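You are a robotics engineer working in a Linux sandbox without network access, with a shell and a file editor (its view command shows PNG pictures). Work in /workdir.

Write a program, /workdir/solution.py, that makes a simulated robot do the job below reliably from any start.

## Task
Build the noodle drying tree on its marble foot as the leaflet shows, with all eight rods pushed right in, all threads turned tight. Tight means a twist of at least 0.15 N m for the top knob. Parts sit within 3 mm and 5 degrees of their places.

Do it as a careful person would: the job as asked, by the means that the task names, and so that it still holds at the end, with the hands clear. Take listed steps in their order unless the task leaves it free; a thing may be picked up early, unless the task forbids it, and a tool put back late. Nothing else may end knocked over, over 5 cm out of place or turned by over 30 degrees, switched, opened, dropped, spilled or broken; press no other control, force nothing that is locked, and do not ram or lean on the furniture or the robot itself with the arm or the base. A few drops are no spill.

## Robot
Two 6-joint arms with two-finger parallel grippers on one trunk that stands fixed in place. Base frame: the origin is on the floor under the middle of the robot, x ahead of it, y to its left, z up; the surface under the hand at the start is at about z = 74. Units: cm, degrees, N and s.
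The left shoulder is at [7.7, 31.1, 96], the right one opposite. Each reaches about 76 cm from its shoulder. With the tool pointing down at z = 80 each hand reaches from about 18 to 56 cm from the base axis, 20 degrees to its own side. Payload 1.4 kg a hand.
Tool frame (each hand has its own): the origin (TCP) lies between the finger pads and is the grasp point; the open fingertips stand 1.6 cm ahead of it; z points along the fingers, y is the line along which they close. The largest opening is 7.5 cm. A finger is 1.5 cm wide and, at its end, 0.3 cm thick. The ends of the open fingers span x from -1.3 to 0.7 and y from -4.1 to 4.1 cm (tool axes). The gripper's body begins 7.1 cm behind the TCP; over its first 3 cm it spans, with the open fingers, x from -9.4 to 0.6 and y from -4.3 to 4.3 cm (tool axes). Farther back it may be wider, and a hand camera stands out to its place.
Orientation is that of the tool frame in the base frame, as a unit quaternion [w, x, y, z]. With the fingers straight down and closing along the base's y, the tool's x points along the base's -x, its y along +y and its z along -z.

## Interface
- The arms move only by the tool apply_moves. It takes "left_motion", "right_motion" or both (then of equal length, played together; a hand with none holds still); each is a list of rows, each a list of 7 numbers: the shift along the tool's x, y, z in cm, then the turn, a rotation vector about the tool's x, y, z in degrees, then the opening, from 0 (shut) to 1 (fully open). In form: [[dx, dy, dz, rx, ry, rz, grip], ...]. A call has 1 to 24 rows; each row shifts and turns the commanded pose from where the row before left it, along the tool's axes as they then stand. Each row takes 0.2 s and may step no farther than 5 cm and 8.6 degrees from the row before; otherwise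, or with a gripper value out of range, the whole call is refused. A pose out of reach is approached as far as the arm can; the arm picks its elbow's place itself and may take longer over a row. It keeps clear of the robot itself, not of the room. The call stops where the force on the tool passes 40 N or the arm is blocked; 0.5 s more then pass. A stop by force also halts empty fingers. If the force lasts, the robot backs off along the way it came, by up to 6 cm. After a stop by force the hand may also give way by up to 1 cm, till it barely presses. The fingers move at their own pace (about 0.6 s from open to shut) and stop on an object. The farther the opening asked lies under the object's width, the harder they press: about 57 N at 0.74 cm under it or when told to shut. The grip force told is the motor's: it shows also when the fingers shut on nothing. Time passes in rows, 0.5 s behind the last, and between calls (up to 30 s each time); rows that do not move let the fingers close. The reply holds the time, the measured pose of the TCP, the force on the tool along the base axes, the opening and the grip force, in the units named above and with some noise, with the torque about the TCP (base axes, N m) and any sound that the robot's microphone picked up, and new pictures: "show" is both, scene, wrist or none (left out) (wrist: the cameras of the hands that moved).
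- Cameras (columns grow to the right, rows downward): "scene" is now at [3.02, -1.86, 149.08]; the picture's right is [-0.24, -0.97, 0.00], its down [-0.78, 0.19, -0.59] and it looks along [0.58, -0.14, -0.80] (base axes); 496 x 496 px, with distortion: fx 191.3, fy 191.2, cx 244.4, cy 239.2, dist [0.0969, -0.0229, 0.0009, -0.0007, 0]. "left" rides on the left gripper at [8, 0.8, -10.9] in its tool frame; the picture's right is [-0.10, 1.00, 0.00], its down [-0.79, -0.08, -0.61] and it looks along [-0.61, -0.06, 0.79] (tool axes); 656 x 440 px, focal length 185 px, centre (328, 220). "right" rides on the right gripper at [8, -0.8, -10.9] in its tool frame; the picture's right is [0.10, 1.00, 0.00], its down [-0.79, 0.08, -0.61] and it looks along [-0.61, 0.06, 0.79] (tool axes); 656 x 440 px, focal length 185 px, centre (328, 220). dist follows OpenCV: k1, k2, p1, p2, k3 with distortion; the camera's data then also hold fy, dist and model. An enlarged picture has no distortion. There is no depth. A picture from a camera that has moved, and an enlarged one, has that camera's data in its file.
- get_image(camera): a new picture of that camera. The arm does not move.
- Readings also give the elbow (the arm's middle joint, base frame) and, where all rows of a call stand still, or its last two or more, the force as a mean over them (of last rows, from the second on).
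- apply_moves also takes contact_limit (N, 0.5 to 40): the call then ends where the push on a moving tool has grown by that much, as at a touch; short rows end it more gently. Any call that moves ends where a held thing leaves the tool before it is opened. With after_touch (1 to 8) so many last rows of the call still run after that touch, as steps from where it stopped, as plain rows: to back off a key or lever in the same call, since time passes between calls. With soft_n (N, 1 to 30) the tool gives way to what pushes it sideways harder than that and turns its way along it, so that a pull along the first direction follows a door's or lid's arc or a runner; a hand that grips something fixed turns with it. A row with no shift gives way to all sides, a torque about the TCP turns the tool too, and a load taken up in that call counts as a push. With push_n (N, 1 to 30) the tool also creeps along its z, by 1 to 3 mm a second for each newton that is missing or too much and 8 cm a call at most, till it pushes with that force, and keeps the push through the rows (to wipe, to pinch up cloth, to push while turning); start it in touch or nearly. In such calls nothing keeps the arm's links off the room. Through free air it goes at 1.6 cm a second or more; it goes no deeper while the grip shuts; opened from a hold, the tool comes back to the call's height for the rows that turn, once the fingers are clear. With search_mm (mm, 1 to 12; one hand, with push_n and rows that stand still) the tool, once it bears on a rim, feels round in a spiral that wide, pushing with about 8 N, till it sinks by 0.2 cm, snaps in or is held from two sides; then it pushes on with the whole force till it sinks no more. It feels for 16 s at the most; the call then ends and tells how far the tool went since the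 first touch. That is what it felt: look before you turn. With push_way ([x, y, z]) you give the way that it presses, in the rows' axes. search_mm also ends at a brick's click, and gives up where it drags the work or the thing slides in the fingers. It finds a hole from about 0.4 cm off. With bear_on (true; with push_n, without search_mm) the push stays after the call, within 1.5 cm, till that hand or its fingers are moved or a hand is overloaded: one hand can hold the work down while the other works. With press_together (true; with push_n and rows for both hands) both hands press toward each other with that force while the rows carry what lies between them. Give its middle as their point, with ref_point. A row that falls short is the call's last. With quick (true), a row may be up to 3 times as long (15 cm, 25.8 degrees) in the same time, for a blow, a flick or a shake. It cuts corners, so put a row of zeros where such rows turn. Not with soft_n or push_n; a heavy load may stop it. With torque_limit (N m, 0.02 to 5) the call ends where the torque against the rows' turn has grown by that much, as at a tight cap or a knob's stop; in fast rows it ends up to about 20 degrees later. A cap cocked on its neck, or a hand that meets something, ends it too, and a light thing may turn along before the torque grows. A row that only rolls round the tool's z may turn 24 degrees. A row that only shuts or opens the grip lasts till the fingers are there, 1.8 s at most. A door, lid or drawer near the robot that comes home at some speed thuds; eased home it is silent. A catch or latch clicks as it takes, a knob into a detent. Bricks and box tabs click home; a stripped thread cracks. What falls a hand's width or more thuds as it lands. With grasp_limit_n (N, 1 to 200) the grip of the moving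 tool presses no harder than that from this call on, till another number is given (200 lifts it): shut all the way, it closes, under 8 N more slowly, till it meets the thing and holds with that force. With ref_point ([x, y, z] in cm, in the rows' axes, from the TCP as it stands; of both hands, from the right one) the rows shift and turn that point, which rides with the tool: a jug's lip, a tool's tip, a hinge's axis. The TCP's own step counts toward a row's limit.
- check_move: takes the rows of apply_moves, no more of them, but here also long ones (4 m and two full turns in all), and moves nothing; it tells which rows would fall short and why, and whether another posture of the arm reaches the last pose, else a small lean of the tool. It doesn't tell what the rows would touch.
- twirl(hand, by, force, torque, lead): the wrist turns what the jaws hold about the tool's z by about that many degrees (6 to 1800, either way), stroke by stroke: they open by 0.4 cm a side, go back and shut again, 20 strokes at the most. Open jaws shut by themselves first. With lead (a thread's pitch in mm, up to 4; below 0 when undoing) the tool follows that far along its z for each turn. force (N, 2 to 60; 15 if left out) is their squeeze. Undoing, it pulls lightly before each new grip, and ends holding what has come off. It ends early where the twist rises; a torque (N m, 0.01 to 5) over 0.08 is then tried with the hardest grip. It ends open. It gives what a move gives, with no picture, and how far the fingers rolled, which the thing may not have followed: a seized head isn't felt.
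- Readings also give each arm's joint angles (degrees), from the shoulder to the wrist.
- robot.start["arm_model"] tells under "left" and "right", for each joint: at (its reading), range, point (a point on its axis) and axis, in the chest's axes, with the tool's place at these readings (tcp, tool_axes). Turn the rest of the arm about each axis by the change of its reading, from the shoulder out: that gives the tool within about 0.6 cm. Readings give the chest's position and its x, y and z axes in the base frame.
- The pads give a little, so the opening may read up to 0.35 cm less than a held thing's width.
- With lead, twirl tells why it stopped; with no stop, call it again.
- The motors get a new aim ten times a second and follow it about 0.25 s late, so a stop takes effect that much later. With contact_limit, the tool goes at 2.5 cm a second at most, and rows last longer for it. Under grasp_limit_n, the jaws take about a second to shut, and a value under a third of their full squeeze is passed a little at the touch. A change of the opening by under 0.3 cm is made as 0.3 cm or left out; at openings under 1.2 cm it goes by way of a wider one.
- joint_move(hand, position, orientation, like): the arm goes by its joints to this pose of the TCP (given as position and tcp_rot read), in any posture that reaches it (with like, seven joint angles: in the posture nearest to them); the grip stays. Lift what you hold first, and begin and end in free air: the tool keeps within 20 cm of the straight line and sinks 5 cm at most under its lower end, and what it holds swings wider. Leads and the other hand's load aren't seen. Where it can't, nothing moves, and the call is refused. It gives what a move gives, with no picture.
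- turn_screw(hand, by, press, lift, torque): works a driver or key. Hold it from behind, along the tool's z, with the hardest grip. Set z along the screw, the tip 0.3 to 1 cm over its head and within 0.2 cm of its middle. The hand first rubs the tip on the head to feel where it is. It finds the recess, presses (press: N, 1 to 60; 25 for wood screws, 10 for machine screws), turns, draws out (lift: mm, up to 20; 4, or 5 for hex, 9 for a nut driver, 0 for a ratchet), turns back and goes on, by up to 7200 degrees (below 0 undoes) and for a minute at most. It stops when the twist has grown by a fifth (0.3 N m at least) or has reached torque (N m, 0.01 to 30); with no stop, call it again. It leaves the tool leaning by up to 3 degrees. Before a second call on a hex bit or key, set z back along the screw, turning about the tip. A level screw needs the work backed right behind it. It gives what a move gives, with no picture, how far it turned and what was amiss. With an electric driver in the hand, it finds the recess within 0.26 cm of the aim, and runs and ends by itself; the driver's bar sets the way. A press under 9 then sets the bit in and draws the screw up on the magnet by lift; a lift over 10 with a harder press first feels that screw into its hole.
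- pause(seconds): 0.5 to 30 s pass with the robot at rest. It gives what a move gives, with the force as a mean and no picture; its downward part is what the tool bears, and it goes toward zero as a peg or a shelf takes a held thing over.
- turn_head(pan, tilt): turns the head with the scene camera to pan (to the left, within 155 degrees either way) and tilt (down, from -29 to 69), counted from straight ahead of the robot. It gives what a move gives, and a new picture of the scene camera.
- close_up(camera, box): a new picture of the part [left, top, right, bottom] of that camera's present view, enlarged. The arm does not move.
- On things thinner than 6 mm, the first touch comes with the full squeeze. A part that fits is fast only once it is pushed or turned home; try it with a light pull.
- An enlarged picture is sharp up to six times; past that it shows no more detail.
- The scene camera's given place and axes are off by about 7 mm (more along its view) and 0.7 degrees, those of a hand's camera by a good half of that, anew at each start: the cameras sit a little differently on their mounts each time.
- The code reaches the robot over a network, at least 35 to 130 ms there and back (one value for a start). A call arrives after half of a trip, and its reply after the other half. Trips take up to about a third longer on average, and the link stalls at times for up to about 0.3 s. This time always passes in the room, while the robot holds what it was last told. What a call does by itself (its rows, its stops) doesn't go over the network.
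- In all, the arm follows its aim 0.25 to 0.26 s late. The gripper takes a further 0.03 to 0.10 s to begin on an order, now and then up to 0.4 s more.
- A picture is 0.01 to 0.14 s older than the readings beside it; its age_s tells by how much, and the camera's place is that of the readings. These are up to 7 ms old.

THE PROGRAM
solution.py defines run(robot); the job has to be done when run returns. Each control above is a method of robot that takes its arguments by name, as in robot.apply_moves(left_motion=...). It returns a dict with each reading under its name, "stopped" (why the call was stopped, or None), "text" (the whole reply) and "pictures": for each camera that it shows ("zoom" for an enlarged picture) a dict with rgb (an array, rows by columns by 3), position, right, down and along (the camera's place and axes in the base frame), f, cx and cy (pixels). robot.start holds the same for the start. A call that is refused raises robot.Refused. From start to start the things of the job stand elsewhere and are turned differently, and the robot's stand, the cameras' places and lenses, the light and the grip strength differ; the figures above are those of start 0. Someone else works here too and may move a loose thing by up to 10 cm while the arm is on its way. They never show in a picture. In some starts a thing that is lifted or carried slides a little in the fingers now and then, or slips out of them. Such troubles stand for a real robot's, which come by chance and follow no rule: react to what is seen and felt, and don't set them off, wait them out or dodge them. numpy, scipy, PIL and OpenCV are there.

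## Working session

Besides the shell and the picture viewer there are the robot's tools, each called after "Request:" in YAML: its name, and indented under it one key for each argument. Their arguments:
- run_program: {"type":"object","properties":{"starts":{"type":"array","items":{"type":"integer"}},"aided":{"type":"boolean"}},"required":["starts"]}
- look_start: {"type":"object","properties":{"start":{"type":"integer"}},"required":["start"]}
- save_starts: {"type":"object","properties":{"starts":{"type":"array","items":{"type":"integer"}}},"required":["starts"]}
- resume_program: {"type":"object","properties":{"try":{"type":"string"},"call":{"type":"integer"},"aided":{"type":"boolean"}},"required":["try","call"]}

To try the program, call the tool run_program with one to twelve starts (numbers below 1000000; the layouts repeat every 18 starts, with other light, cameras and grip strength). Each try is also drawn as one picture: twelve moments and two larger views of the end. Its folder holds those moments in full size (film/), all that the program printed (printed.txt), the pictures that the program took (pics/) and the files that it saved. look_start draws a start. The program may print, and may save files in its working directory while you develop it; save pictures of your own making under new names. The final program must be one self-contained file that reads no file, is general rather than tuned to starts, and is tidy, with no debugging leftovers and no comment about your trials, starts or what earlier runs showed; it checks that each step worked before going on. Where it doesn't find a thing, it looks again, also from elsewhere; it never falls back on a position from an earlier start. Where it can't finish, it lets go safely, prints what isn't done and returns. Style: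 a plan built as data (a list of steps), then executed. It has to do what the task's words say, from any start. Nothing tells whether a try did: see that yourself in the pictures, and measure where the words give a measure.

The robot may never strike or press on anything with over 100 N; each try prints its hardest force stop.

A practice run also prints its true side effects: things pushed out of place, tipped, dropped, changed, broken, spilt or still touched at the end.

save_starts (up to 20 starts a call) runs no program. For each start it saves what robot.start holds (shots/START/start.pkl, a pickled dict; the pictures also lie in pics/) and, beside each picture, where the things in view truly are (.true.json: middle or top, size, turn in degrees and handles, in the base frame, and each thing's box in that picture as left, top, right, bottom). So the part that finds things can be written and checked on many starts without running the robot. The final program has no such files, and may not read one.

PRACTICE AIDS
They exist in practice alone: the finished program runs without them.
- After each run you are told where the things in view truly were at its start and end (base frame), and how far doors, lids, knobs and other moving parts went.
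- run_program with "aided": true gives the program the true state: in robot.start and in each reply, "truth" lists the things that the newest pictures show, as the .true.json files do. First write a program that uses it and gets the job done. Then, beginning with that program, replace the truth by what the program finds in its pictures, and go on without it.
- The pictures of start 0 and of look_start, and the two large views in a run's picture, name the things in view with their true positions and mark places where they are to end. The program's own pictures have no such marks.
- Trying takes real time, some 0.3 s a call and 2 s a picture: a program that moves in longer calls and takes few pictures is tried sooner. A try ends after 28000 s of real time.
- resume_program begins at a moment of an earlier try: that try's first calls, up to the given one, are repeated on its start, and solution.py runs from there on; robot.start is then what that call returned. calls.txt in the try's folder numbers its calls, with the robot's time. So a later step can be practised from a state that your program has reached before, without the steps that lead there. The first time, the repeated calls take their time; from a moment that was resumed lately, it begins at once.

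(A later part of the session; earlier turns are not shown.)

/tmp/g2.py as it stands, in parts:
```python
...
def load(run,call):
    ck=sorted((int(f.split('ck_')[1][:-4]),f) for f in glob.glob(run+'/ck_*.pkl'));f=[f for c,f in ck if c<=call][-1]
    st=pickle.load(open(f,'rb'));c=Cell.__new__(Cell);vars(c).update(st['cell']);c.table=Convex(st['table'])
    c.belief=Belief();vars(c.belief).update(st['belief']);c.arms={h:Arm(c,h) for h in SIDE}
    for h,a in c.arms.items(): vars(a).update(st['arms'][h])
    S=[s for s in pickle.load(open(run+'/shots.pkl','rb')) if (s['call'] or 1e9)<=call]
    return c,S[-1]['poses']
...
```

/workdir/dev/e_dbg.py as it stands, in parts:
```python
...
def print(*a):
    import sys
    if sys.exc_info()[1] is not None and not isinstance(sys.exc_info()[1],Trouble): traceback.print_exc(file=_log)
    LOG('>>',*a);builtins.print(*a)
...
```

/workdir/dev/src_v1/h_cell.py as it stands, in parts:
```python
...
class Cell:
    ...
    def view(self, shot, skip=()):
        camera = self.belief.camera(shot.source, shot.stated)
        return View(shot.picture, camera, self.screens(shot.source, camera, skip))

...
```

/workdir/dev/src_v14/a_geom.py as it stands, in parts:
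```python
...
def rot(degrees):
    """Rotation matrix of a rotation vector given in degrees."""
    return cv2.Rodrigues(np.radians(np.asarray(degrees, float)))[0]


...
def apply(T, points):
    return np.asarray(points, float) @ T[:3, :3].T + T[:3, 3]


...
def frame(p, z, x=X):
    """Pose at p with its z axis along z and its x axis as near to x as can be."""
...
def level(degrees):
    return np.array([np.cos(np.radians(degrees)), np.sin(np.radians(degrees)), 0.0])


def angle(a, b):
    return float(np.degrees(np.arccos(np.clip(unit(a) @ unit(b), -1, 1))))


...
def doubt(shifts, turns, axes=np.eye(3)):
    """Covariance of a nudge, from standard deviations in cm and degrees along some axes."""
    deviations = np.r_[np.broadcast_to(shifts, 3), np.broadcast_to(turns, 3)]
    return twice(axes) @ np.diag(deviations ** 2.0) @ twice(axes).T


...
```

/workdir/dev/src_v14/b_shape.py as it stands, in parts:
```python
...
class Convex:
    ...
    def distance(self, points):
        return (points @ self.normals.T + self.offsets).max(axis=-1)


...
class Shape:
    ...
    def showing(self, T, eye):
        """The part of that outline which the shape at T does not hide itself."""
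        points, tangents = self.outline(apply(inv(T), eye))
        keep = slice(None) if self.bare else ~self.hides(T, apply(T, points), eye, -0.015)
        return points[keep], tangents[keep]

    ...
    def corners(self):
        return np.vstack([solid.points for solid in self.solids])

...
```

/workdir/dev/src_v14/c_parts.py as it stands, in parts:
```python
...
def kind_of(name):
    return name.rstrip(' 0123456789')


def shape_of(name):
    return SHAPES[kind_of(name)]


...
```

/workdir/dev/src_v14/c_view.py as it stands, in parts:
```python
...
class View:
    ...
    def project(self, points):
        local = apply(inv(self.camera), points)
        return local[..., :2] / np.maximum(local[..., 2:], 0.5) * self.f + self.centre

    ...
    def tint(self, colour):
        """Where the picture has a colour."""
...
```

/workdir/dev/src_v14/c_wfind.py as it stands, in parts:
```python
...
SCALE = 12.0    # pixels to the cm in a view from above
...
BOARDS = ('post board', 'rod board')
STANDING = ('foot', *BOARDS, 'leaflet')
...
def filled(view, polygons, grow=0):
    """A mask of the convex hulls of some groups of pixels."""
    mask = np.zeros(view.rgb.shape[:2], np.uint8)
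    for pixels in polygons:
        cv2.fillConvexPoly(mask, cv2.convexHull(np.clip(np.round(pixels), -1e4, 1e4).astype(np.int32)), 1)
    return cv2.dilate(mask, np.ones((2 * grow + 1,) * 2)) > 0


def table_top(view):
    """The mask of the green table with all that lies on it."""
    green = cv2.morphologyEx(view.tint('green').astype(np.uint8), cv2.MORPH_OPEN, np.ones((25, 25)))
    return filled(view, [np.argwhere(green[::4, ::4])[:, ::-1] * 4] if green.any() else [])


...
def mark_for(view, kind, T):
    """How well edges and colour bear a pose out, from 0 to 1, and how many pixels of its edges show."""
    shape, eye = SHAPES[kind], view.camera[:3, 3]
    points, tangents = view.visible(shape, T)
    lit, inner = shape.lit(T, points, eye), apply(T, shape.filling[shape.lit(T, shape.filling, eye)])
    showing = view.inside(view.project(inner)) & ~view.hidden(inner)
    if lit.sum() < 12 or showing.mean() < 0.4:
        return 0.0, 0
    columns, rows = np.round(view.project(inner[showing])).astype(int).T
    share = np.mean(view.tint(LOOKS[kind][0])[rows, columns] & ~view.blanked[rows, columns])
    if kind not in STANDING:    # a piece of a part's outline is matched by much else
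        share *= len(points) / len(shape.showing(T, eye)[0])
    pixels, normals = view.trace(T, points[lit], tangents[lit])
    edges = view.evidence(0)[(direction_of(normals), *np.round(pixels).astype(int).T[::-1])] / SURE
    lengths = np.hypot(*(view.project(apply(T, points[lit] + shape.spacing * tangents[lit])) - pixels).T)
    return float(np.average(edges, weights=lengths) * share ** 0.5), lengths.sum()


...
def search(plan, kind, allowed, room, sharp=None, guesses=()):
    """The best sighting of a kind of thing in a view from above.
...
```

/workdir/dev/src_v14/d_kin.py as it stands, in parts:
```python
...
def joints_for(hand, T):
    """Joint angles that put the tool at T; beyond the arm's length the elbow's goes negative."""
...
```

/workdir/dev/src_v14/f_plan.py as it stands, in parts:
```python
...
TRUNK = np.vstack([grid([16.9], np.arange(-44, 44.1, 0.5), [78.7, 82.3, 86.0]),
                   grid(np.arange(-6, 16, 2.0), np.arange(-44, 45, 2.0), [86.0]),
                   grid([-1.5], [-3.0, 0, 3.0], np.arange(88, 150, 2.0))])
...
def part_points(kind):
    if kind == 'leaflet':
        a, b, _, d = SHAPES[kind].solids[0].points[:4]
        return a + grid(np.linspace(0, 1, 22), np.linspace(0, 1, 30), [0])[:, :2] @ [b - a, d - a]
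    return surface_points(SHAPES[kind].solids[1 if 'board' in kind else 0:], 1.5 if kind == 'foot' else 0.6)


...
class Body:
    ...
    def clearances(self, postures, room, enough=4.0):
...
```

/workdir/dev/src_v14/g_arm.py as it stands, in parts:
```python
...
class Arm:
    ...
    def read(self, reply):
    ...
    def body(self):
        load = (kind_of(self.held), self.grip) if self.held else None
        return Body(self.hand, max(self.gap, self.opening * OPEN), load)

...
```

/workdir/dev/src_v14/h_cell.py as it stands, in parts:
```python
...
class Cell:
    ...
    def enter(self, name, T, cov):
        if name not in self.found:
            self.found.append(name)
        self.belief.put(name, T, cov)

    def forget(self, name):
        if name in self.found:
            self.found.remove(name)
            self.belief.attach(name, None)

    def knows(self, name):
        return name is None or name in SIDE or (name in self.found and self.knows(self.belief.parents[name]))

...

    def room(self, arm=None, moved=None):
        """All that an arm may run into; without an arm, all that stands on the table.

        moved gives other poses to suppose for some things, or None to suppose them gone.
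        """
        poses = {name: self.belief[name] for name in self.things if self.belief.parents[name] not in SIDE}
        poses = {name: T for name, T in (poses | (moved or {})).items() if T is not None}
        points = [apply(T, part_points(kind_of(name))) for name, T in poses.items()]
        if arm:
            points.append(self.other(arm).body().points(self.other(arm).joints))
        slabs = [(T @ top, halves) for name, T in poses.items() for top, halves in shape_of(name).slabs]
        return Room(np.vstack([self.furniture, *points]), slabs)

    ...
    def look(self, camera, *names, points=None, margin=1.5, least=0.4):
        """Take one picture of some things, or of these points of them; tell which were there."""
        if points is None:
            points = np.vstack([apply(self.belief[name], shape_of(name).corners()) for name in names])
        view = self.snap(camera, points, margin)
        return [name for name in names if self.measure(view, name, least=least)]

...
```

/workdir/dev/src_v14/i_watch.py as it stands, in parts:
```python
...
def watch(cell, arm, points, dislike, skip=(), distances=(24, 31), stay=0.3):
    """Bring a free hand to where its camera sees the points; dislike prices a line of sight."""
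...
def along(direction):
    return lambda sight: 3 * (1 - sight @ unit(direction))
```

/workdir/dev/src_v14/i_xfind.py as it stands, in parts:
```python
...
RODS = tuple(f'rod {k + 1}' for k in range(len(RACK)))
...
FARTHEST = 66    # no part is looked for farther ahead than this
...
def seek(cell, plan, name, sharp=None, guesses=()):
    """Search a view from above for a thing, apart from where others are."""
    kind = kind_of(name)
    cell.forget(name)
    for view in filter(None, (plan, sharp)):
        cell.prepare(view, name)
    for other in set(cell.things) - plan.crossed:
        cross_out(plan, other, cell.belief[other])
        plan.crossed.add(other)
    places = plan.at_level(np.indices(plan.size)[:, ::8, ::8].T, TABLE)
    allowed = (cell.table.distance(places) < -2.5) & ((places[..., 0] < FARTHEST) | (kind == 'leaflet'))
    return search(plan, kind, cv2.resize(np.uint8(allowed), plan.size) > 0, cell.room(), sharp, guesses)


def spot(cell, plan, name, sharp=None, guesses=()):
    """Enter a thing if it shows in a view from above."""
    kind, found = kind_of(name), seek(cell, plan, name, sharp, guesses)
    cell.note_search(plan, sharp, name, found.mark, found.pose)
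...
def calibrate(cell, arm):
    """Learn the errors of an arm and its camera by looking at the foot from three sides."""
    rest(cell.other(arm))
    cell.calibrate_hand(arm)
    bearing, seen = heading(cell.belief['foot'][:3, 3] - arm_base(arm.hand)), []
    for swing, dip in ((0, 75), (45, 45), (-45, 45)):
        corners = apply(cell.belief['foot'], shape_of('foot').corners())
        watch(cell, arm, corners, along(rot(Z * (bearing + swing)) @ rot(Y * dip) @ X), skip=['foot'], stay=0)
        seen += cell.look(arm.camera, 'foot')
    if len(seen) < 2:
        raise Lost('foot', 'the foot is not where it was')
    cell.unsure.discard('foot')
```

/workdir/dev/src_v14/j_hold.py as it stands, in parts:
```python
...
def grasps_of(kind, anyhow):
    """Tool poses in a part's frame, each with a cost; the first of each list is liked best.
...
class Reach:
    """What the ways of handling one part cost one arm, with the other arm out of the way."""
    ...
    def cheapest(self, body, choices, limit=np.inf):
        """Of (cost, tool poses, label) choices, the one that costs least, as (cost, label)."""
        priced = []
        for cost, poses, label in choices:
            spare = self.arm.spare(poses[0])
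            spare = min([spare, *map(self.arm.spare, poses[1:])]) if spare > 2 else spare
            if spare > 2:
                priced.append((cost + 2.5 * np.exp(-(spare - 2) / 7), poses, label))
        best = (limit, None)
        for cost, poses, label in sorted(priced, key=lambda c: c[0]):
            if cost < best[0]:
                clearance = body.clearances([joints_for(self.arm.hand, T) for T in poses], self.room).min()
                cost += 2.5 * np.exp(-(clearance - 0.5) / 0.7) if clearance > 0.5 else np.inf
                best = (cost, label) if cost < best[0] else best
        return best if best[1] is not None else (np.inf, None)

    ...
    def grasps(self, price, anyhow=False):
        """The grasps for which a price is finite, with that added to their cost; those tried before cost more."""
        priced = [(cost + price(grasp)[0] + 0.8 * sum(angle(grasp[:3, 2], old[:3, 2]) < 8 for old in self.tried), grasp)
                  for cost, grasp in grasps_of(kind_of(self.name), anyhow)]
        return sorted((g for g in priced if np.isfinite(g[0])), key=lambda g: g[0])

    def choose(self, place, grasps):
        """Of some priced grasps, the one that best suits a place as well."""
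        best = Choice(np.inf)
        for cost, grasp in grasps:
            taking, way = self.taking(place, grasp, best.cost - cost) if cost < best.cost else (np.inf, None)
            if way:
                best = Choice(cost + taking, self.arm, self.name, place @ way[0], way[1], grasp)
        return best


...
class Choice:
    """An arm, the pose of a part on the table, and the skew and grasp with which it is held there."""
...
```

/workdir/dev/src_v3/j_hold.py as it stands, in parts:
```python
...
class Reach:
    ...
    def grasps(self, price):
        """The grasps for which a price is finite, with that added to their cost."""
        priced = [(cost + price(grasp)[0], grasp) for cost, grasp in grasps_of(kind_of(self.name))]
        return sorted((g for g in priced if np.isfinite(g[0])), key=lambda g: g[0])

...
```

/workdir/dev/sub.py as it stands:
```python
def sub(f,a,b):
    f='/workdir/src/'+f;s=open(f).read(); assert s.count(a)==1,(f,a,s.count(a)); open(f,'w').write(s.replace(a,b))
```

View /tmp/m.png

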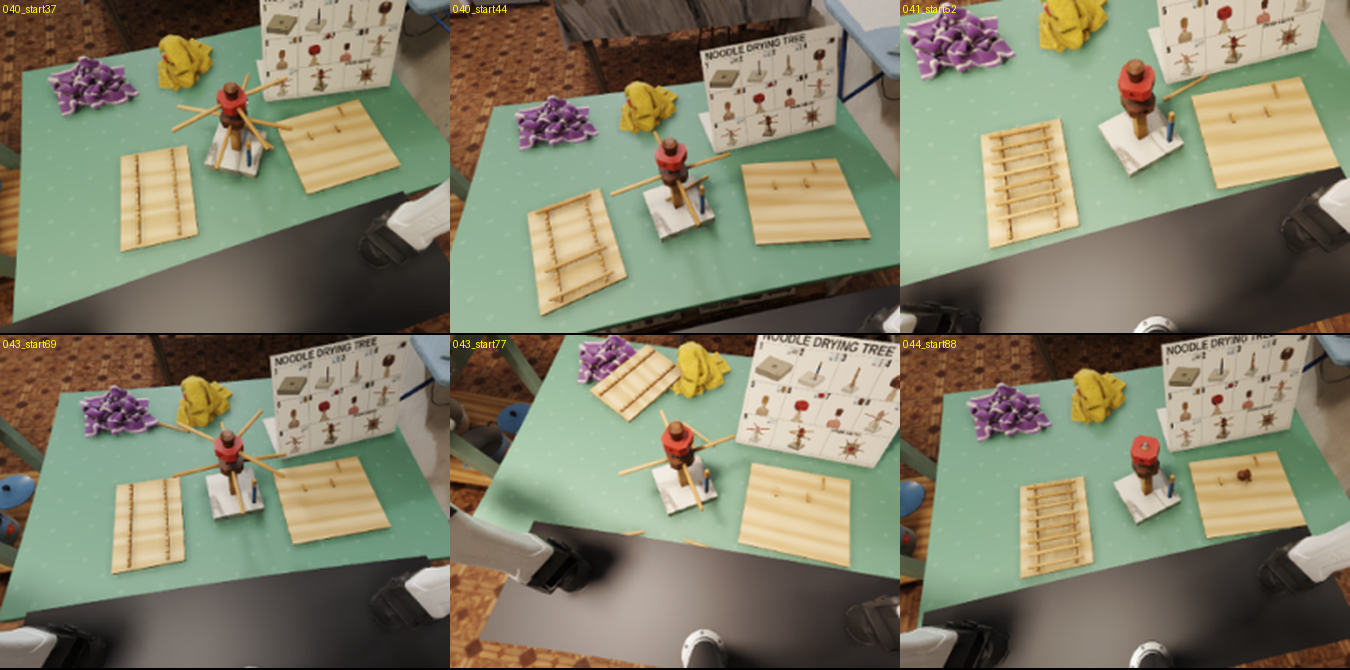

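```bash
cd /workdir; cat src/d_kin.py; cat dev/hs.py | head -60; cat /tmp/h2.py; cat /tmp/c.py; python3 - <<'E'
import json
for k in (1,4,15):
    print([(t['name'],t.get('centre') or t.get('top'),t['size']) for t in json.load(open(f'/workdir/shots/{k}/pics/000_scene.true.json'))['things'] if 'rod' not in t['name']])
E
```

```text
# ---------------------------------------------------------------- the arms' kinematics

SIDE = {'left': 1, 'right': -1}
UPPER_ARM, FOREARM, WRIST, HAND = 26.4, (24.5, 6.0), 7.4, (16.63, 4.4)
JOINT_LOW = np.array([-148, -88, 2, -88, 2, -118.0])
JOINT_HIGH = np.array([173, 118, 175, 88, 178, 118.0])
STRAIGHT = np.degrees(np.arctan2(FOREARM[1], FOREARM[0]))    # the elbow's reading with the arm stretched
FOLDING = np.array([0, -0.5, 1, -0.5, 0, 0])                 # how the joints go as the arm draws in
TOOL_AXES = np.array([[0, 0, 1], [0, 1, 0], [-1, 0, 0.0]])
DOWN = np.diag([-1.0, 1.0, -1.0])


def arm_base(hand):
    return np.array([6.0, 30.0 * SIDE[hand], 96.0])


def joint_axes(hand):
    side = SIDE[hand]
    return np.array([-side * Z, Y, Y, Y, side * Z, -side * X])


@functools.cache
def joint_terms(hand):
    """Each joint's transform, as the terms that go with 1, the angle's sine and its versine."""
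    terms = np.zeros((3, 6, 4, 4))
    places = [arm_base(hand), (2, 0, 0), (0, 0, UPPER_ARM), (FOREARM[0], 0, FOREARM[1]), WRIST * X, 0 * X]
    for k, (place, axis) in enumerate(zip(places, joint_axes(hand))):
        cross = np.cross(np.eye(3), axis)
        terms[0, k], terms[1, k, :3, :3], terms[2, k, :3, :3] = pose(place), cross, cross @ cross
    return terms


def links(hand, q):
    """The frames after each of the six joints, and the tool's; q may hold rows of postures."""
    angles = np.radians(q - np.array([0, 0, 90, 0, 90, 0]))[..., None, None]
    fixed, sine, versine = joint_terms(hand)
    steps = np.moveaxis(fixed + np.sin(angles) * sine + (1 - np.cos(angles)) * versine, -3, 0)
    return list(itertools.accumulate([*steps, pose((HAND[0], 0, -HAND[1]), TOOL_AXES)], np.matmul))


def joints_for(hand, T):
    """Joint angles that put the tool at T; beyond the arm's length the elbow's goes negative."""
    side = SIDE[hand]
    wrist = apply(T, (-HAND[1], 0, -HAND[0])) - arm_base(hand)
    swing = heading(wrist)
    axes = rot(-swing * Z) @ T[:3, :3] @ TOOL_AXES.T
    pitch = wrap(np.degrees(np.arctan2(-axes[2, 0], axes[0, 0])) - 45) + 45
    yaw = np.degrees(np.arcsin(np.clip(axes[1, 0], -1, 1)))
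    roll = np.degrees(np.arctan2(-axes[1, 2], axes[1, 1]))
    out = np.hypot(wrist[0], wrist[1]) - 2 - WRIST * np.cos(np.radians(pitch))
    up = wrist[2] + WRIST * np.sin(np.radians(pitch))
    span, fore = np.hypot(out, up), np.hypot(*FOREARM)
    bend = np.arccos(np.clip((span ** 2 - UPPER_ARM ** 2 - fore ** 2) / (2 * UPPER_ARM * fore), -1, 1))
    shoulder = np.degrees(np.arctan2(out, up) - np.arctan2(fore * np.sin(bend),
                                                           UPPER_ARM + fore * np.cos(bend)))
    elbow = STRAIGHT + np.degrees(bend) - 20 * max(0.0, span - UPPER_ARM - fore)
    return np.array([-side * swing, shoulder, elbow, pitch - shoulder - elbow + 90,
                     90 + side * yaw, -side * roll])


def slack(q):
    """Degrees that the joints have to spare; elbow and wrist are to stay bent."""
    return float(min((q - JOINT_LOW).min(), (JOINT_HIGH - q).min(), (q[2] - 28) / 2,
                     q[4] - 12, 168 - q[4]))


def aimed(p, bearing=0.0, pitch=0.0, roll=0.0):
    """Tool pose at p: fingers down, raised by pitch toward the bearing, then rolled."""
    return pose(p, rot(Z * bearing) @ rot(-Y * pitch) @ DOWN @ rot(Z * roll))


def jacobian(hand, q, point):
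    """Motion of a point that rides with the tool, in metres and radians, per radian of each joint."""
    frames = np.array(links(hand, q)[:6])
    axes = np.einsum('kij,kj->ki', frames[:, :3, :3], joint_axes(hand))
    return np.hstack([np.cross(axes, point - frames[:, :3, 3]) / 100, axes]).T
"""offline: hand-camera searches again. usage: hs.py true|full|rival KINDS"""
exec(open('/workdir/dev/sur.py').read().split("if __name__")[0])
C=pickle.load(open('/workdir/dev/cases.pkl','rb'))
def setup(o,skip):
    s=o['shot'];v=View(dict(o['pic'],rgb=rd(o['file'])),s['camera'],o['cam'],o['gains'])
    P={n:T for n,T in s['poses'].items() if n not in SIDE and n not in skip}
    v.screens=[(shape_of(n),T,-.3 if 'board' in n else .08) for n,T in P.items()]+[(gripper_shape(round(s['gaps'][h],1)),s['poses'][h],.12 if h in o['cam'] else .4) for h in SIDE]+[(PLATE,np.eye(4),.2)]
    room=Room(np.vstack([TRUNK]+[apply(T,part_points(kind_of(n))) for n,T in P.items()]),[(T@top,h) for n,T in P.items() for top,h in shape_of(n).slabs])
    return v,P,room
def full(o,kind,mid,skip,guesses=(),radius=None):
    radius=radius or 3+.8*np.linalg.norm(SHAPES[kind].corners()-SHAPES[kind].middle,axis=1).max()
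    v,P,room=setup(o,skip);plan=view_from_above([v],mid[:2]-radius-4,mid[:2]+radius+4);plan.screens=v.screens
    for n,T in P.items(): cross_out(plan,n,T)
    r=search(plan,kind,np.ones(plan.rgb.shape[:2],bool),room,v,guesses);return (r.mark,r.pose),v
def draw(v,kind,T,text,f):
    im=v.rgb.copy()
    if T is not None:
        for u in v.project(apply(T,v.visible(SHAPES[kind],T)[0])): cv2.circle(im,tuple(np.round(u*16).astype(int).tolist()),10,(0,255,255),-1,cv2.LINE_AA,4)
    cv2.putText(im,text,(5,40),0,.7,(255,255,0),2);cv2.imwrite(f,im[...,::-1])
if __name__=='__main__':
    mode=sys.argv[1]
    for kind in sys.argv[2].replace('_',' ').split(','):
        R=[]
        for i,o in enumerate(C):
            if kind_of(o['name'])!=kind or o['T'] is None: continue
            mid=apply(o['T'],SHAPES[kind].middle);k=kind
            if mode=='true':
                v,P,room=setup(o,[o['name']]);r=sighting(v,kind,locate(v,SHAPES[kind],o['T'],lying_doubt(kind,o['T'],.5,.2,1,3)).pose);m,T=r.mark,r.pose
            elif mode=='full': (m,T),v=full(o,kind,mid,[o['name']])
            else:
                k=sys.argv[3].replace('_',' ');(m,T),v=full(o,k,mid,[o['name']])
            R.append((round(m,2),i,None if T is None else round(norm(apply(T,SHAPES[k].middle)-mid),1),None if T is None else round(angle(T[:3,2],o['T'][:3,2]))));draw(v,k,T,f'{i} {o["run"][14:]} {m:.2f}',f'/tmp/hs/{mode}_{i}.jpg')
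        R.sort(key=lambda r:r[0],reverse=mode=='rival');print(mode,kind,len(R),'median',np.median([r[0] for r in R]),*(f'{m:.2f}#{i}({d},{a})' for m,i,d,a in R[:10]),'| off:',*(f'{m:.2f}#{i}({d},{a})' for m,i,d,a in R[10:] if mode!='rival' and (d is None or d>.6 or a>8)),flush=True)
exec(open('/workdir/dev/hs.py').read().split("if __name__=='__main__':\n    mode")[0])
kind=sys.argv[1].replace('_',' ');R=[(i,o) for i,o in enumerate(C) if kind_of(o['name'])==kind and o['T'] is not None];R.sort(key=lambda r:r[1]['mark'])
for i,o in R[:int(sys.argv[2])]:
    mid=apply(o['T'],SHAPES[kind].middle);(m,T),v=full(o,kind,mid,[o['name']])
    print(i,o['run'][14:],o['mark'],'->',round(m,2),round(norm(apply(T,SHAPES[kind].middle)-mid),1),round(angle(T[:3,2],o['T'][:3,2])),'roll',round(np.degrees(np.arccos(np.abs(T[2,:3]).max()))),flush=True)
exec(open('/workdir/dev/hs.py').read().split("if __name__=='__main__':\n    mode")[0])
import time
F=[]
for a in sys.argv[1:]:
    run,call=a.split(':')
    for i,o in enumerate(C):
        if o['run'].endswith(run) and o['call']==int(call):
            k=kind_of(o['name']);t=time.time();(m,T),v=full(o,k,o['mid'],[o['name']])
            print(a,o['line'][10:],'->',round(m,2),*(() if T is None else (apply(T,SHAPES[k].middle),round(angle(T[:3,2],Z)),round(heading(T[:3,2])))),round(time.time()-t,1));draw(v,k,T,f'{m:.2f}',f'/tmp/hs/c_{i}.jpg');F.append(f'/tmp/hs/c_{i}.jpg')
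os.system('python3 /workdir/dev/mont.py /tmp/m.png 4 0 0.6 '+' '.join(F))
[('marble foot', [45.5, -11.1, 75.6], [15.0, 15.0, 3.2]), ('noodle post', [49.0, -39.7, 76.2], [2.4, 2.4, 24.9]), ('dark hub', [28.6, -29.0, 76.3], [6.0, 6.0, 2.6]), ('hub spacer', [36.4, -30.9, 76.7], [2.6, 2.6, 3.4]), ('red hub', [34.1, -50.5, 76.3], [6.0, 6.0, 2.6]), ('lifting stick', [43.5, -38.5, 76.3], [1.0, 1.0, 14.0]), ('top knob', [40.5, -64.3, 75.6], [3.4, 3.4, 3.4])]
[('marble foot', [45.1, 5.8, 75.6], [15.0, 15.0, 3.2]), ('noodle post', [50.6, -25.1, 76.2], [2.4, 2.4, 24.9]), ('dark hub', [34.6, -13.1, 76.3], [6.0, 6.0, 2.6]), ('hub spacer', [23.7, -18.4, 75.3], [2.6, 2.6, 3.4]), ('red hub', [28.3, -26.9, 76.3], [6.0, 6.0, 2.6]), ('lifting stick', [45.1, -24.2, 76.3], [1.0, 1.0, 14.0]), ('top knob', [41.5, -42.1, 75.6], [3.4, 3.4, 3.4]), ('post board', [40.6, -25.9, 74.9], [29.0, 26.0, 1.8])]
[('marble foot', [44.8, -1.3, 75.6], [15.0, 15.0, 3.2]), ('noodle post', [50.2, -28.7, 76.2], [2.4, 2.4, 24.9]), ('dark hub', [32.0, -16.0, 76.3], [6.0, 6.0, 2.6]), ('hub spacer', [43.3, -46.5, 75.3], [2.6, 2.6, 3.4]), ('red hub', [27.2, -34.7, 76.2], [6.0, 6.0, 2.6]), ('lifting stick', [44.7, -27.9, 76.3], [1.0, 1.0, 14.0]), ('top knob', [30.6, -42.2, 76.7], [3.4, 3.4, 3.4])]
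```

```bash
cd /workdir; python3 - <<'E'
exec(open('/workdir/dev/sub.py').read())
sub('j_hold.py','''                clearance = body.clearances([joints_for(self.arm.hand, T) for T in poses], self.room).min()
''','''                postures = np.array([joints_for(self.arm.hand, T) for T in poses])
                clearance = body.clearances([*postures, *(postures[1:] + postures[:-1]) / 2], self.room).min()
''')
sub('j_hold.py','''"""Of (cost, tool poses, label) choices, the one that costs least, as (cost, label)."""''','''"""Of (cost, tool poses to pass through, label) choices, the one that costs least, as (cost, label)."""''')
sub('j_hold.py','''        """The grasps for which a price is finite, with that added to their cost; those tried before cost more."""
        priced = [(cost + price(grasp)[0] + 0.8 * sum(angle(grasp[:3, 2], old[:3, 2]) < 8 for old in self.tried), grasp)
                  for cost, grasp in grasps_of(kind_of(self.name), anyhow)]
''','''        """The grasps for which a price is finite, with that added to their cost."""
        priced = [(cost + price(grasp)[0], grasp) for cost, grasp in grasps_of(kind_of(self.name), anyhow)]
''')
sub('j_hold.py','''        """Of some priced grasps, the one that best suits a place as well."""
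        best = Choice(np.inf)
        for cost, grasp in grasps:
''','''        """Of some priced grasps, the one that best suits a place as well; those tried before cost more."""
        best = Choice(np.inf)
        for cost, grasp in grasps:
            cost += 0.8 * sum(angle(grasp[:3, 2], old[:3, 2]) < 8 for old in self.tried)
''')
sub('c_wfind.py','''        share *= len(points) / len(shape.showing(T, eye)[0])
''','''        share *= (len(points) / len(shape.showing(T, eye)[0])) ** (2 if kind == 'rod' else 1)
''')
sub('c_wfind.py','''def table_top(view):
    """The mask of the green table with all that lies on it."""
    green = cv2.morphologyEx(view.tint('green').astype(np.uint8), cv2.MORPH_OPEN, np.ones((25, 25)))
    return filled(view, [np.argwhere(green[::4, ::4])[:, ::-1] * 4] if green.any() else [])
''','''def table_top(view, points=np.zeros((0, 3))):
    """The mask of the green table with all that lies on it, and with some points known to be on it."""
    green = cv2.morphologyEx(view.tint('green').astype(np.uint8), cv2.MORPH_OPEN, np.ones((25, 25)))
    pixels = np.vstack([np.argwhere(green[::4, ::4])[:, ::-1] * 4, view.project(points)])
    return filled(view, [pixels] if len(pixels) else [])
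''')
E
grep -n "def project" -A8 src/c_view.py; grep -n "def at_level" -A8 src/c_view.py; grep -n "def tint" -A22 src/c_view.py
```

```text
25:    def project(self, points):
26-        local = apply(inv(self.camera), points)
27-        return local[..., :2] / np.maximum(local[..., 2:], 0.5) * self.f + self.centre
28-
29-    def ray(self, pixel):
30-        local = np.concatenate([(pixel - self.centre) / self.f, np.ones_like(pixel[..., :1])], -1)
31-        return unit(local @ self.camera[:3, :3].T)
32-
33-    def at_level(self, pixel, z):
33:    def at_level(self, pixel, z):
34-        ray, eye = self.ray(np.asarray(pixel, float)), self.camera[:3, 3]
35-        return eye + ray * (z - eye[2]) / ray[..., 2:]
36-
37-    def inside(self, pixels, margin=3):
38-        return np.all((pixels > margin) & (pixels < self.size - 1 - margin), axis=-1)
39-
40-    def slope(self, blur):
41-        """The picture's gradients along columns and rows, in lightness and two colour axes."""
91:    def tint(self, colour):
92-        """Where the picture has a colour."""
93-        if colour not in self.tints:
94-            balanced = np.minimum(cv2.blur(self.rgb, (3, 3)) * np.float32(self.gains / 255), 1)
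95-            hue, saturation, brightness = cv2.split(cv2.cvtColor(balanced, cv2.COLOR_RGB2HSV))
96-            middle, width, least, most, brightest = COLOURS[colour]
97-            mask = (np.abs(wrap(hue - middle)) <= width) & (brightness <= brightest)
98-            mask &= (saturation >= least) & (saturation <= most)
99-            self.tints[colour] = mask & ~(self.tint('green') & (saturation > 0.15)) if colour == 'pale' else mask
100-        return self.tints[colour]
101-
102-    def hidden(self, points):
103-        hidden = np.zeros(len(points), bool)
104-        for screen, place, grow in self.screens:
105-            hidden |= screen.hides(place, points, self.camera[:3, 3], grow)
106-        return hidden
107-
108-    def visible(self, shape, T):
109-        """The edge points of a shape at T that show in this picture, with their tangents."""
110-        points, tangents = shape.showing(T, self.camera[:3, 3])
111-        keep = self.inside(self.project(apply(T, points)))
112-        keep[keep] = ~self.hidden(apply(T, points[keep]))
113-        return points[keep], tangents[keep]
```

```bash
cd /workdir; python3 - <<'E'
exec(open('/workdir/dev/sub.py').read())
sub('c_wfind.py','''def table_top(view, points=np.zeros((0, 3))):
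    """The mask of the green table with all that lies on it, and with some points known to be on it."""
    green = cv2.morphologyEx(view.tint('green').astype(np.uint8), cv2.MORPH_OPEN, np.ones((25, 25)))
    pixels = np.vstack([np.argwhere(green[::4, ::4])[:, ::-1] * 4, view.project(points)])
    return filled(view, [pixels] if len(pixels) else [])
''','''def table_top(view, outlines=()):
    """The mask of the green table with all that lies on it, taking in some outlines known to be there."""
    green = cv2.morphologyEx(view.tint('green').astype(np.uint8), cv2.MORPH_OPEN, np.ones((25, 25)))
    pixels = np.vstack([np.argwhere(green[::4, ::4])[:, ::-1] * 4, *map(view.project, outlines)])
    return filled(view, [pixels] if len(pixels) else [])
''')
sub('i_xfind.py','''    allowed = (cell.table.distance(places) < -2.5) & ((places[..., 0] < FARTHEST) | (kind == 'leaflet'))
    return search(plan, kind, cv2.resize(np.uint8(allowed), plan.size) > 0, cell.room(), sharp, guesses)
''','''    allowed = (cell.table.distance(places) < -2.5) & ((places[..., 0] < FARTHEST) | (kind == 'leaflet'))
    allowed = cv2.resize(np.uint8(allowed), plan.size)
    if name not in STANDING:
        outlines = [cell.corners(other) for other in ('foot', *BOARDS) if cell.knows(other)]
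        allowed &= cv2.erode(np.uint8(table_top(plan, outlines)), np.ones((int(SCALE),) * 2))
    return search(plan, kind, allowed > 0, cell.room(), sharp, guesses)
''')
sub('h_cell.py','''    def room(self, arm=None, moved=None):''','''    def corners(self, name):
        return apply(self.belief[name], shape_of(name).corners())

    def room(self, arm=None, moved=None):''')
sub('h_cell.py','''np.vstack([apply(self.belief[name], shape_of(name).corners()) for name in names])''','''np.vstack([self.corners(name) for name in names])''')
sub('i_xfind.py','''        corners = apply(cell.belief['foot'], shape_of('foot').corners())
        watch(cell, arm, corners, along(rot(Z * (bearing + swing)) @ rot(Y * dip) @ X), skip=['foot'], stay=0)
''','''        sight = rot(Z * (bearing + swing)) @ rot(Y * dip) @ X
        watch(cell, arm, cell.corners('foot'), along(sight), skip=['foot'], stay=0)
''')
E
grep -n "corners())" src/*.py | cut -c1-170; cat src/l_fit.py
```

```text
src/f_plan.py:76:            tips.append(Convex(apply(grip, SHAPES[kind].corners())))
src/h_cell.py:52:        return apply(self.belief[name], shape_of(name).corners())
src/j_hold.py:197:            yield from (shift(z=-room.drop(apply(T, shape.corners()))) @ T for T in places)
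src/l_fit.py:36:            points = np.vstack([points, apply(self.belief[self.name], shape_of(self.name).corners())])
src/l_fit.py:171:                corners = apply(belief[self.name], shape_of(self.name).corners())
# ---------------------------------------------------------------- fitting a held part

class Fitting:
    """The filling of one seat. Heights count back along the seat's z axis."""

    def __init__(self, cell, step, place):
        self.cell, self.belief, self.step, self.place = cell, cell.belief, step, place
        self.arm = self.name = None
        self.engaged = False    # whether the held part has been led up to the mouth or into it

    @property
    def helper(self):
        return self.cell.other(self.arm)

    @property
    def seat(self):
        return self.belief[self.step.base] @ self.place

    @property
    def tip(self):
        return self.arm.grip[:3, 3]

    def at(self, height, wiggle=np.eye(4)):
        return self.seat @ shift(z=height) @ wiggle @ inv(self.arm.grip)

    def height(self):
        return float((inv(self.seat) @ self.belief[self.name])[2, 3])

    def mouth(self, *heights):
        return apply(self.seat, [(0, 0, self.step.stroke + height) for height in heights])

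    def look(self, camera, close=False, least=0.4):
        """Look at the seat's mouth and the part, or only its tip; tell which of the two were there."""
        points = self.mouth(-0.7, 1.5)
        if not close:
            points = np.vstack([points, apply(self.belief[self.name], shape_of(self.name).corners())])
        names = self.step.base, self.name
        return set(self.cell.look(camera, *names, points=points, margin=self.step.margin, least=least))

    def allow_play(self):
        """The post has play in the foot, and so has what is on it."""
        if self.step.base != 'foot':
            self.belief.loosen('post', doubt(0.02, (0.25, 0.25, 0.7)))

    def allow_slide(self, cm, degrees):
        self.belief.loosen(self.name, doubt((cm, 0.01, cm), (0.1, degrees, 0.1), self.arm.tool))

    def choose_twin(self):
        return Reach(self.cell, self.arm, self.name).fitting(self.seat, self.step.stroke, inv(self.arm.grip))[1]

    def fetch(self):
        """Have the part in a hand, held so that it can go in."""
        cell, step = self.cell, self.step
        if not any(arm.held and kind_of(arm.held) == step.part for arm in cell.arms.values()):
            take(cell, way_to_take(cell, step.part, lambda: self.seat, step.stroke))
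        self.arm = next(arm for arm in cell.arms.values() if arm.held)
        self.name = self.arm.held
        rest(self.helper)
        twin = self.choose_twin()
        if twin is None:
            put_away(cell, self.arm)
            raise Trouble(f'the {self.name} was held so that it could not be fitted')
        self.place = self.place @ twin

    def bring_helper(self):
        axis, mouth = self.seat[:3, 2], self.mouth(0, 0.7, 1.4, 2.5)
        sight = np.cross(np.cross(axis, mouth[0] - self.belief[self.arm.camera][:3, 3]), axis)
        watch(self.cell, self.helper, mouth, across(axis, sight), skip=[self.name, self.step.base])

    def make_out(self, camera):
        """Look at the mouth and the part; where the part does not show, it may have slid in the fingers."""
        seen = self.look(camera, least=0.45)
        if self.name not in seen and self.cell.in_sight(camera, self.name):
            self.allow_slide(0.8, 9)
            seen |= self.look(camera, least=0.45)
        return seen

    def line_up(self):
        """Bring the part just before the mouth, seen from both hands; tell whether it shows there."""
        arm, stroke = self.arm, self.step.stroke
        self.allow_play()
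        self.allow_slide(0.25, 2.5)
        seen = self.make_out(arm.camera)
        if seen == {self.name, self.step.base}:
            arm.glide(self.at(stroke + 1.0))
        self.bring_helper()
        seen |= self.make_out(self.helper.camera)
        if self.step.base not in seen:
            raise Lost('foot', f'the {self.step.base} is not where it was')
        if self.name not in seen:
            put_away(self.cell, arm)
            raise Trouble(f'the {self.name} shifted in the fingers')
        arm.settle(self.at(stroke + 0.5), self.tip, within=0.15)
        return any([self.name in self.look(camera, close=True) for camera in (arm.camera, self.helper.camera)])

    def push(self, poses, force):
        self.arm.move(*poses, load=-force * self.seat[:3, 2], point=self.tip)

    def circle(self, height, radius, twist, turns=2):
        angles = np.arange(6 * turns + 1) * 60
        sizes = np.r_[np.linspace(0.6, 1, len(angles) - 1), 0]
        return [self.at(height, pose(level(a) * radius * s, rot(Z * twist * s * np.sin(np.radians(a / 2)))))
                for a, s in zip(angles, sizes)]

    def enter(self):
        """Lead the part in by its chamfer; tell whether it went in."""
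        stroke, goal = self.step.stroke, self.step.stroke - self.step.lead
        self.arm.settle(self.at(stroke + 0.3), self.tip, within=0.1)
        self.engaged = True
        self.push([self.at(h) for h in np.arange(stroke, goal - 0.5, -0.2)], 0.5)
        for share, radius in ((0.3, 0.2), (0.6, 0.35)):
            if self.height() > goal:
                self.push(self.circle(self.height() - 0.4, radius, 2), share * self.step.force)
        return self.height() < goal

    def slide_home(self):
        """Push on, harder where it sticks, till the part stands under the full force."""
        force = 1.0
        for _ in range(30):
            before = self.height()
            stride = float(np.clip(before - 0.2, 0.4, 1.8))
            poses = [self.at(before - d) for d in np.linspace(0, stride, 5)[1:]]
            if force > 3 and before > 0.3:
                poses += self.circle(before - stride, 0.15, 1.5, turns=1)
            self.push(poses, force)
            if before - self.height() > 0.4 * stride + 0.1 and self.height() > -1:
                force = max(1.0, force - 2)
            elif force < self.step.force:
                force = min(self.step.force, force + 3)
            else:
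                break
        deepest = self.height()
        self.arm.move(self.at(max(deepest, -self.step.give)))
        return deepest < min(0.45, self.step.stroke - self.step.lead)

    def back_out(self):
        self.arm.glide(self.at(self.step.stroke + 2.0), step=0.8)
        self.engaged = False

    def withdraw(self):
        self.arm.set_gap(gap_for(self.name))
        self.arm.glide(drawn_back(self.arm.tool, self.seat))

    def let_go(self):
        self.arm.release(self.step.base)
        self.withdraw()

    def insert(self):
        """Bring the part to its seat and into it."""
        self.engaged = False
        self.arm.travel(self.at(self.step.stroke + 2.5))
        for _ in range(4):
            if self.line_up() and self.enter() and self.slide_home():
                return self.let_go()
            self.back_out()
        put_away(self.cell, self.arm)
        raise Trouble(f'the {self.name} would not go in')

    def suppose(self, height):
        """Take the part to be in its seat, at about this height."""
        cov = doubt((0.06, 0.06, 0.35), (1, 1, 1.5), self.place)
        self.belief.put(self.name, self.place @ shift(z=height), cov, self.step.base)

    def check(self, *expected):
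        """Look for the part where it was let go, at one height after another; gives its height over the seat."""
        belief, cameras = self.belief, (self.arm.camera, self.helper.camera)
        self.allow_play()
        for second_view, height in itertools.product((False, True), expected):
            self.suppose(height)
            if second_view:
                corners = apply(belief[self.name], shape_of(self.name).corners())
                watch(self.cell, self.helper, corners, along(corners[0] - arm_base(self.helper.hand)), [self.name])
            if any([self.name in self.look(camera, least=0.65) for camera in cameras]):
                return self.height()
        raise Lost(self.name, f'the {self.name} did not stay in its place')

    def way_to_push(self):
        """The arm, grasp and twin with which the part is best taken hold of where it sits; or None."""
        stroke = self.height() - 2.5
        errand = Errand(self.cell, self.name, self.seat, stroke)
        ways = [(*grasps[0], arm) for arm, grasps in errand.grasps.items() if grasps]
        if not ways:
            return None
        _, grasp, arm = min(ways, key=lambda way: way[0])
        return arm, grasp, Reach(self.cell, arm, self.name).fitting(self.seat, stroke, grasp)[1]

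    def push_again(self):
        name, way = self.name, self.way_to_push()
        if way is None:
            raise Missing(f'the {name} is not right home, and cannot be reached')
        arm, grasp, twin = way
        rename_axes(self.belief, name, self.belief[name] @ twin)
        self.arm, self.place, arm.opening = arm, self.place @ twin, gap_for(name) / OPEN
        rest(self.helper)
        arm.travel(drawn_back(self.belief[name] @ grasp, self.seat))
        self.look(arm.camera)
        arm.settle(drawn_back(self.belief[name] @ grasp, self.seat), within=0.15)
        arm.glide(self.belief[name] @ grasp)
        grip_part(arm, name)
        self.slide_home()
        self.let_go()
        self.view_with(self.helper)

    def view_with(self, arm):
        """Bring a free hand to where it sees the fitted part square from the side."""
        axis, length = self.seat[:3, 2], shape_of(self.name).corners()[:, 2].max()
        points = np.vstack([self.mouth(0), apply(self.seat, np.outer((0.5, 1, 1), length * Z))])
        watch(self.cell, arm, points, lambda sight: 3 * (sight @ axis) ** 2, [self.name, self.step.base], stay=0.6)

    def leeway(self, pushes):
        """The more pushes a part has stood, the more of a gap is put down to the cameras."""
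        return self.step.leeway + 0.06 * pushes

    def finish(self):
        """Make sure that the part is right home."""
        pushes = 0
        while self.check(0, self.height()) > self.leeway(pushes):
            if pushes == 3:
                raise Missing(f'the {self.name} does not go right home')
            self.push_again()
            pushes += 1

    def run(self):
        """Go on from wherever the last attempt got to."""
        find(self.cell, 'foot')
        if self.belief.parents.get(self.name) != self.step.base:
            self.fetch()
            try:
                self.insert()
            except Slipped:
                aside = norm((inv(self.seat) @ self.belief[self.name])[:2, 3])
                if not self.engaged and (aside > 0.6 or self.height() > self.step.stroke + 1):
                    raise
                print(f'The {self.name} slipped at the mouth of its seat.')
                self.belief.attach(self.name, self.step.base)
                self.withdraw()
        self.finish()


class Rechecking(Fitting):
    """A second look at a seat that has been filled."""

    def __init__(self, cell, step, place):
        super().__init__(cell, step, place)
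        fitted = [name for name in cell.things if kind_of(name) == step.part and cell.belief.parents[name] == step.base]
        self.name = min(fitted, key=lambda name: norm(cell.belief[name][:3, 3] - self.seat[:3, 3]))
        self.arm, self.seen = cell.arms['left'], False
        self.suppose(0)

    def measure_with(self, arm):
        self.view_with(arm)
        self.cell.look(arm.camera, 'foot', 'post')
        self.seen |= self.name in self.look(arm.camera, least=0.55)

    def amiss(self, pushes):
        return not self.seen or self.height() > self.leeway(pushes)

    def run(self):
        if self.seen and self.belief.parents[self.name] == self.step.base:
            self.push_again()
        super().run()
```

```bash
cd /workdir; sed -i 's/apply(self.belief\[self.name\], shape_of(self.name).corners())/self.cell.corners(self.name)/; s/corners = apply(belief\[self.name\], shape_of(self.name).corners())/corners = self.cell.corners(self.name)/; s/belief, cameras = self.belief, (self.arm.camera, self.helper.camera)/cameras = self.arm.camera, self.helper.camera/' src/l_fit.py; python3 - <<'E'
import glob,re,ast
for f in sorted(glob.glob('/workdir/runs/04[5-8]_*/dbg.txt')):
    L=open(f).read().split('\n');old=[]
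    for i,l in enumerate(L):
        if l.startswith('DROPPED'):
            t=[x for x in L[i:i+8] if x.startswith('TRUTH')]
            if not t: continue
            P=ast.literal_eval(t[0][t[0].index('['):]) if '[' in t[0] else []
            if 'rod' in l: P=[p for p in P if p[0][2]<76.1 or p[0][2]>76.5]
            if 'rod' in l: print(f[14:-8],l[8:],'->',P[-3:])
E
```

```text
046_start0 rod 4 row 12 [61.36  5.2  85.89] -> [([62.2, 6.7, 75.0], 94, 175.0)]
046_start0 rod 8 row 6 [33.56 10.93 93.96] -> [([33.5, 12.4, 75.8], 101, -174.0)]
046_start0 rod 7 row 12 [ 44.94  -0.96 104.38] -> [([31.1, 5.5, 74.5], 90, -87.0)]
046_start1 rod 8 row 7 [43.23 13.59 96.2 ] -> [([37.4, 18.4, 77.3], 90, -93.0)]
046_start1 rod 2 row 12 [35.38 -0.32 94.44] -> []
046_start1 rod 3 row 12 [37.25  3.42 88.64] -> [([38.9, 2.8, 76.7], 80, -85.0)]
046_start3 rod 2 row 1 [27.77 13.06 83.94] -> []
046_start3 rod 3 row 1 [30.6  10.76 83.11] -> []
046_start3 rod 3 row 14 [25.73 -8.98 94.9 ] -> []
046_start6 rod 4 row 20 [ 58.13   3.7  116.92] -> [([68.1, 8.8, 74.5], 90, -42.0)]
048_start1 rod 8 row 10 [ 49.3   10.15 103.59] -> []
048_start1 rod 7 row 12 [ 54.01   4.89 108.63] -> [([69.2, 13.8, 74.5], 90, 115.0)]
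048_start1 rod 6 row 4 [41.28 12.34 88.71] -> [([69.2, 13.8, 74.5], 90, 115.0), ([29.9, 10.6, 75.5], 90, -96.0)]
048_start13 rod 1 row 7 [53.82 11.92 83.69] -> [([53.6, 15.1, 74.5], 90, 148.0)]
048_start13 rod 8 row 10 [26.13 33.96 96.68] -> [([53.6, 15.1, 74.5], 90, 148.0)]
048_start13 rod 8 row 2 [30.59 31.1  83.15] -> [([53.6, 15.1, 74.5], 90, 148.0)]
048_start17 rod 2 row 5 [54.47  7.97 83.7 ] -> [([68.9, 15.5, 74.5], 90, -175.0)]
048_start17 rod 1 row 8 [61.59  3.55 84.  ] -> [([68.9, 15.5, 74.5], 90, -175.0), ([59.8, 6.2, 74.5], 90, -144.0)]
048_start17 rod 4 row 8 [53.62  5.81 99.56] -> [([55.5, 8.9, 74.5], 90, -168.0), ([68.9, 15.5, 74.5], 90, -175.0), ([59.9, 6.3, 74.5], 90, -144.0)]
048_start4 rod 3 row 10 [ 60.28  19.42 103.14] -> [([67.5, 14.6, 74.5], 90, -41.0)]
048_start4 rod 2 row 14 [58.34 23.53 93.93] -> [([67.5, 14.6, 74.5], 90, -41.0), ([65.9, 20.9, 74.5], 90, 156.0), ([76.3, 27.6, 74.6], 91, -5.0)]
048_start4 rod 5 row 8 [51.91 20.51 93.18] -> [([67.5, 14.6, 74.5], 90, -41.0), ([65.9, 20.9, 74.5], 90, 156.0), ([76.3, 27.6, 74.6], 91, -5.0)]
048_start8 rod 4 row 10 [39.83  5.21 89.33] -> [([40.8, 8.9, 74.5], 90, 134.0)]
048_start8 rod 3 row 6 [40.45 11.39 84.12] -> [([46.4, 10.9, 74.5], 90, 129.0), ([43.1, 6.6, 74.5], 90, 131.0)]
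048_start8 rod 7 row 1 [51.42 24.95 82.66] -> [([46.4, 10.9, 74.5], 90, 129.0), ([43.1, 6.6, 74.5], 90, 131.0)]
048_start9 rod 6 row 3 [45.09 12.55 83.68] -> []
048_start9 rod 3 row 12 [47.92 11.7  92.4 ] -> [([43.2, 1.9, 74.5], 90, -121.0)]
048_start9 rod 7 row 4 [57.88 12.45 84.61] -> [([43.2, 1.9, 74.5], 90, -121.0)]
```

```bash
cd /workdir; cat > /tmp/far.py <<'E'
exec(open('/tmp/g2.py').read().rsplit("if __name__",1)[0])
CASES=[('046_start6',68.1,8.8,48),('048_start1',69.2,13.8,25),('048_start17',68.9,15.5,95),('048_start4',67.5,14.6,49),('048_start4',67.9,20.1,66),('048_start4',76.3,27.6,85),('048_start17',59.8,6.2,126)]
def cellfor(run):
    c,P=load('/workdir/runs/'+run,10**6)
    if not hasattr(c,'tried') or not isinstance(c.tried,dict): c.tried={}
    c.tried={}
    for n in RODS:
        if c.knows(n) and not c.belief.parents[n] and c.belief[n][2,3]<75.5: c.forget(n)
    return c
if __name__=='__main__':
  for run,x,y,h in CASES:
    c=cellfor(run);name=[n for n in RODS if not c.belief.parents.get(n)][0]
    T=frame(np.array([x,y,74.5])-7*level(h),level(h),Z);c.enter(name,T,doubt(.1,.3))
    clutter=c.furniture[len(TRUNK):];print(run,x,y,h,'foot',c.belief['foot'][:2,3],'rods in',sum(bool(c.belief.parents.get(n)) for n in RODS),'clutter dist',cdist(clutter[:,:2],apply(T,part_points('rod'))[:,:2]).min().round(1) if len(clutter) else None)
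    for mode in ('all','noclutter','nothing'):
        if mode=='noclutter': c.furniture=TRUNK
        if mode=='nothing':
            for n in list(c.found):
                if n!=name: c.found.remove(n)
        R=[Reach(c,a,name) for a in c.arms.values()];G=[r.grasps(functools.partial(r.taking,T),anyhow=True) for r in R]
        print('  ',mode,[len(g) for g in G],[[(round(x[0],1),round(angle(x[1][:3,2],-Z)*np.sign(x[1][0,2])),round(apply(x[1],(0,0,1.3))[2])) for x in g[:2]] for g in G],flush=True)
E
time OMP_NUM_THREADS=1 python3 /tmp/far.py
```

```text
046_start6 68.1 8.8 48 foot [47.38 -0.18] rods in 1 clutter dist None
   all [0, 0] [[], []]
   noclutter [0, 0] [[], []]
   nothing [0, 0] [[], []]
048_start1 69.2 13.8 25 foot [ 45.31 -11.15] rods in 6 clutter dist None
   all [0, 0] [[], []]
   noclutter [0, 0] [[], []]
   nothing [0, 0] [[], []]
048_start17 68.9 15.5 95 foot [ 45.21 -10.01] rods in 7 clutter dist None
   all [0, 0] [[], []]
   noclutter [0, 0] [[], []]
   nothing [0, 0] [[], []]
048_start4 67.5 14.6 49 foot [44.72  5.66] rods in 5 clutter dist None
   all [0, 0] [[], []]
   noclutter [0, 0] [[], []]
   nothing [0, 0] [[], []]
048_start4 67.9 20.1 66 foot [44.72  5.66] rods in 5 clutter dist None
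   all [0, 0] [[], []]
   noclutter [0, 0] [[], []]
   nothing [0, 0] [[], []]
048_start4 76.3 27.6 85 foot [44.72  5.66] rods in 5 clutter dist None
   all [0, 0] [[], []]
   noclutter [0, 0] [[], []]
   nothing [0, 0] [[], []]
048_start17 59.8 6.2 126 foot [ 45.21 -10.01] rods in 7 clutter dist None
   all [10, 0] [[(np.float64(4.6), 120, 5), (np.float64(4.6), -60, 10)], []]
   noclutter [10, 0] [[(np.float64(4.6), 120, 5), (np.float64(4.6), -60, 10)], []]
   nothing [10, 0] [[(np.float64(4.6), 120, 5), (np.float64(4.6), -60, 10)], []]
real	0m50.951s
user	0m50.545s
sys	0m0.311s
```

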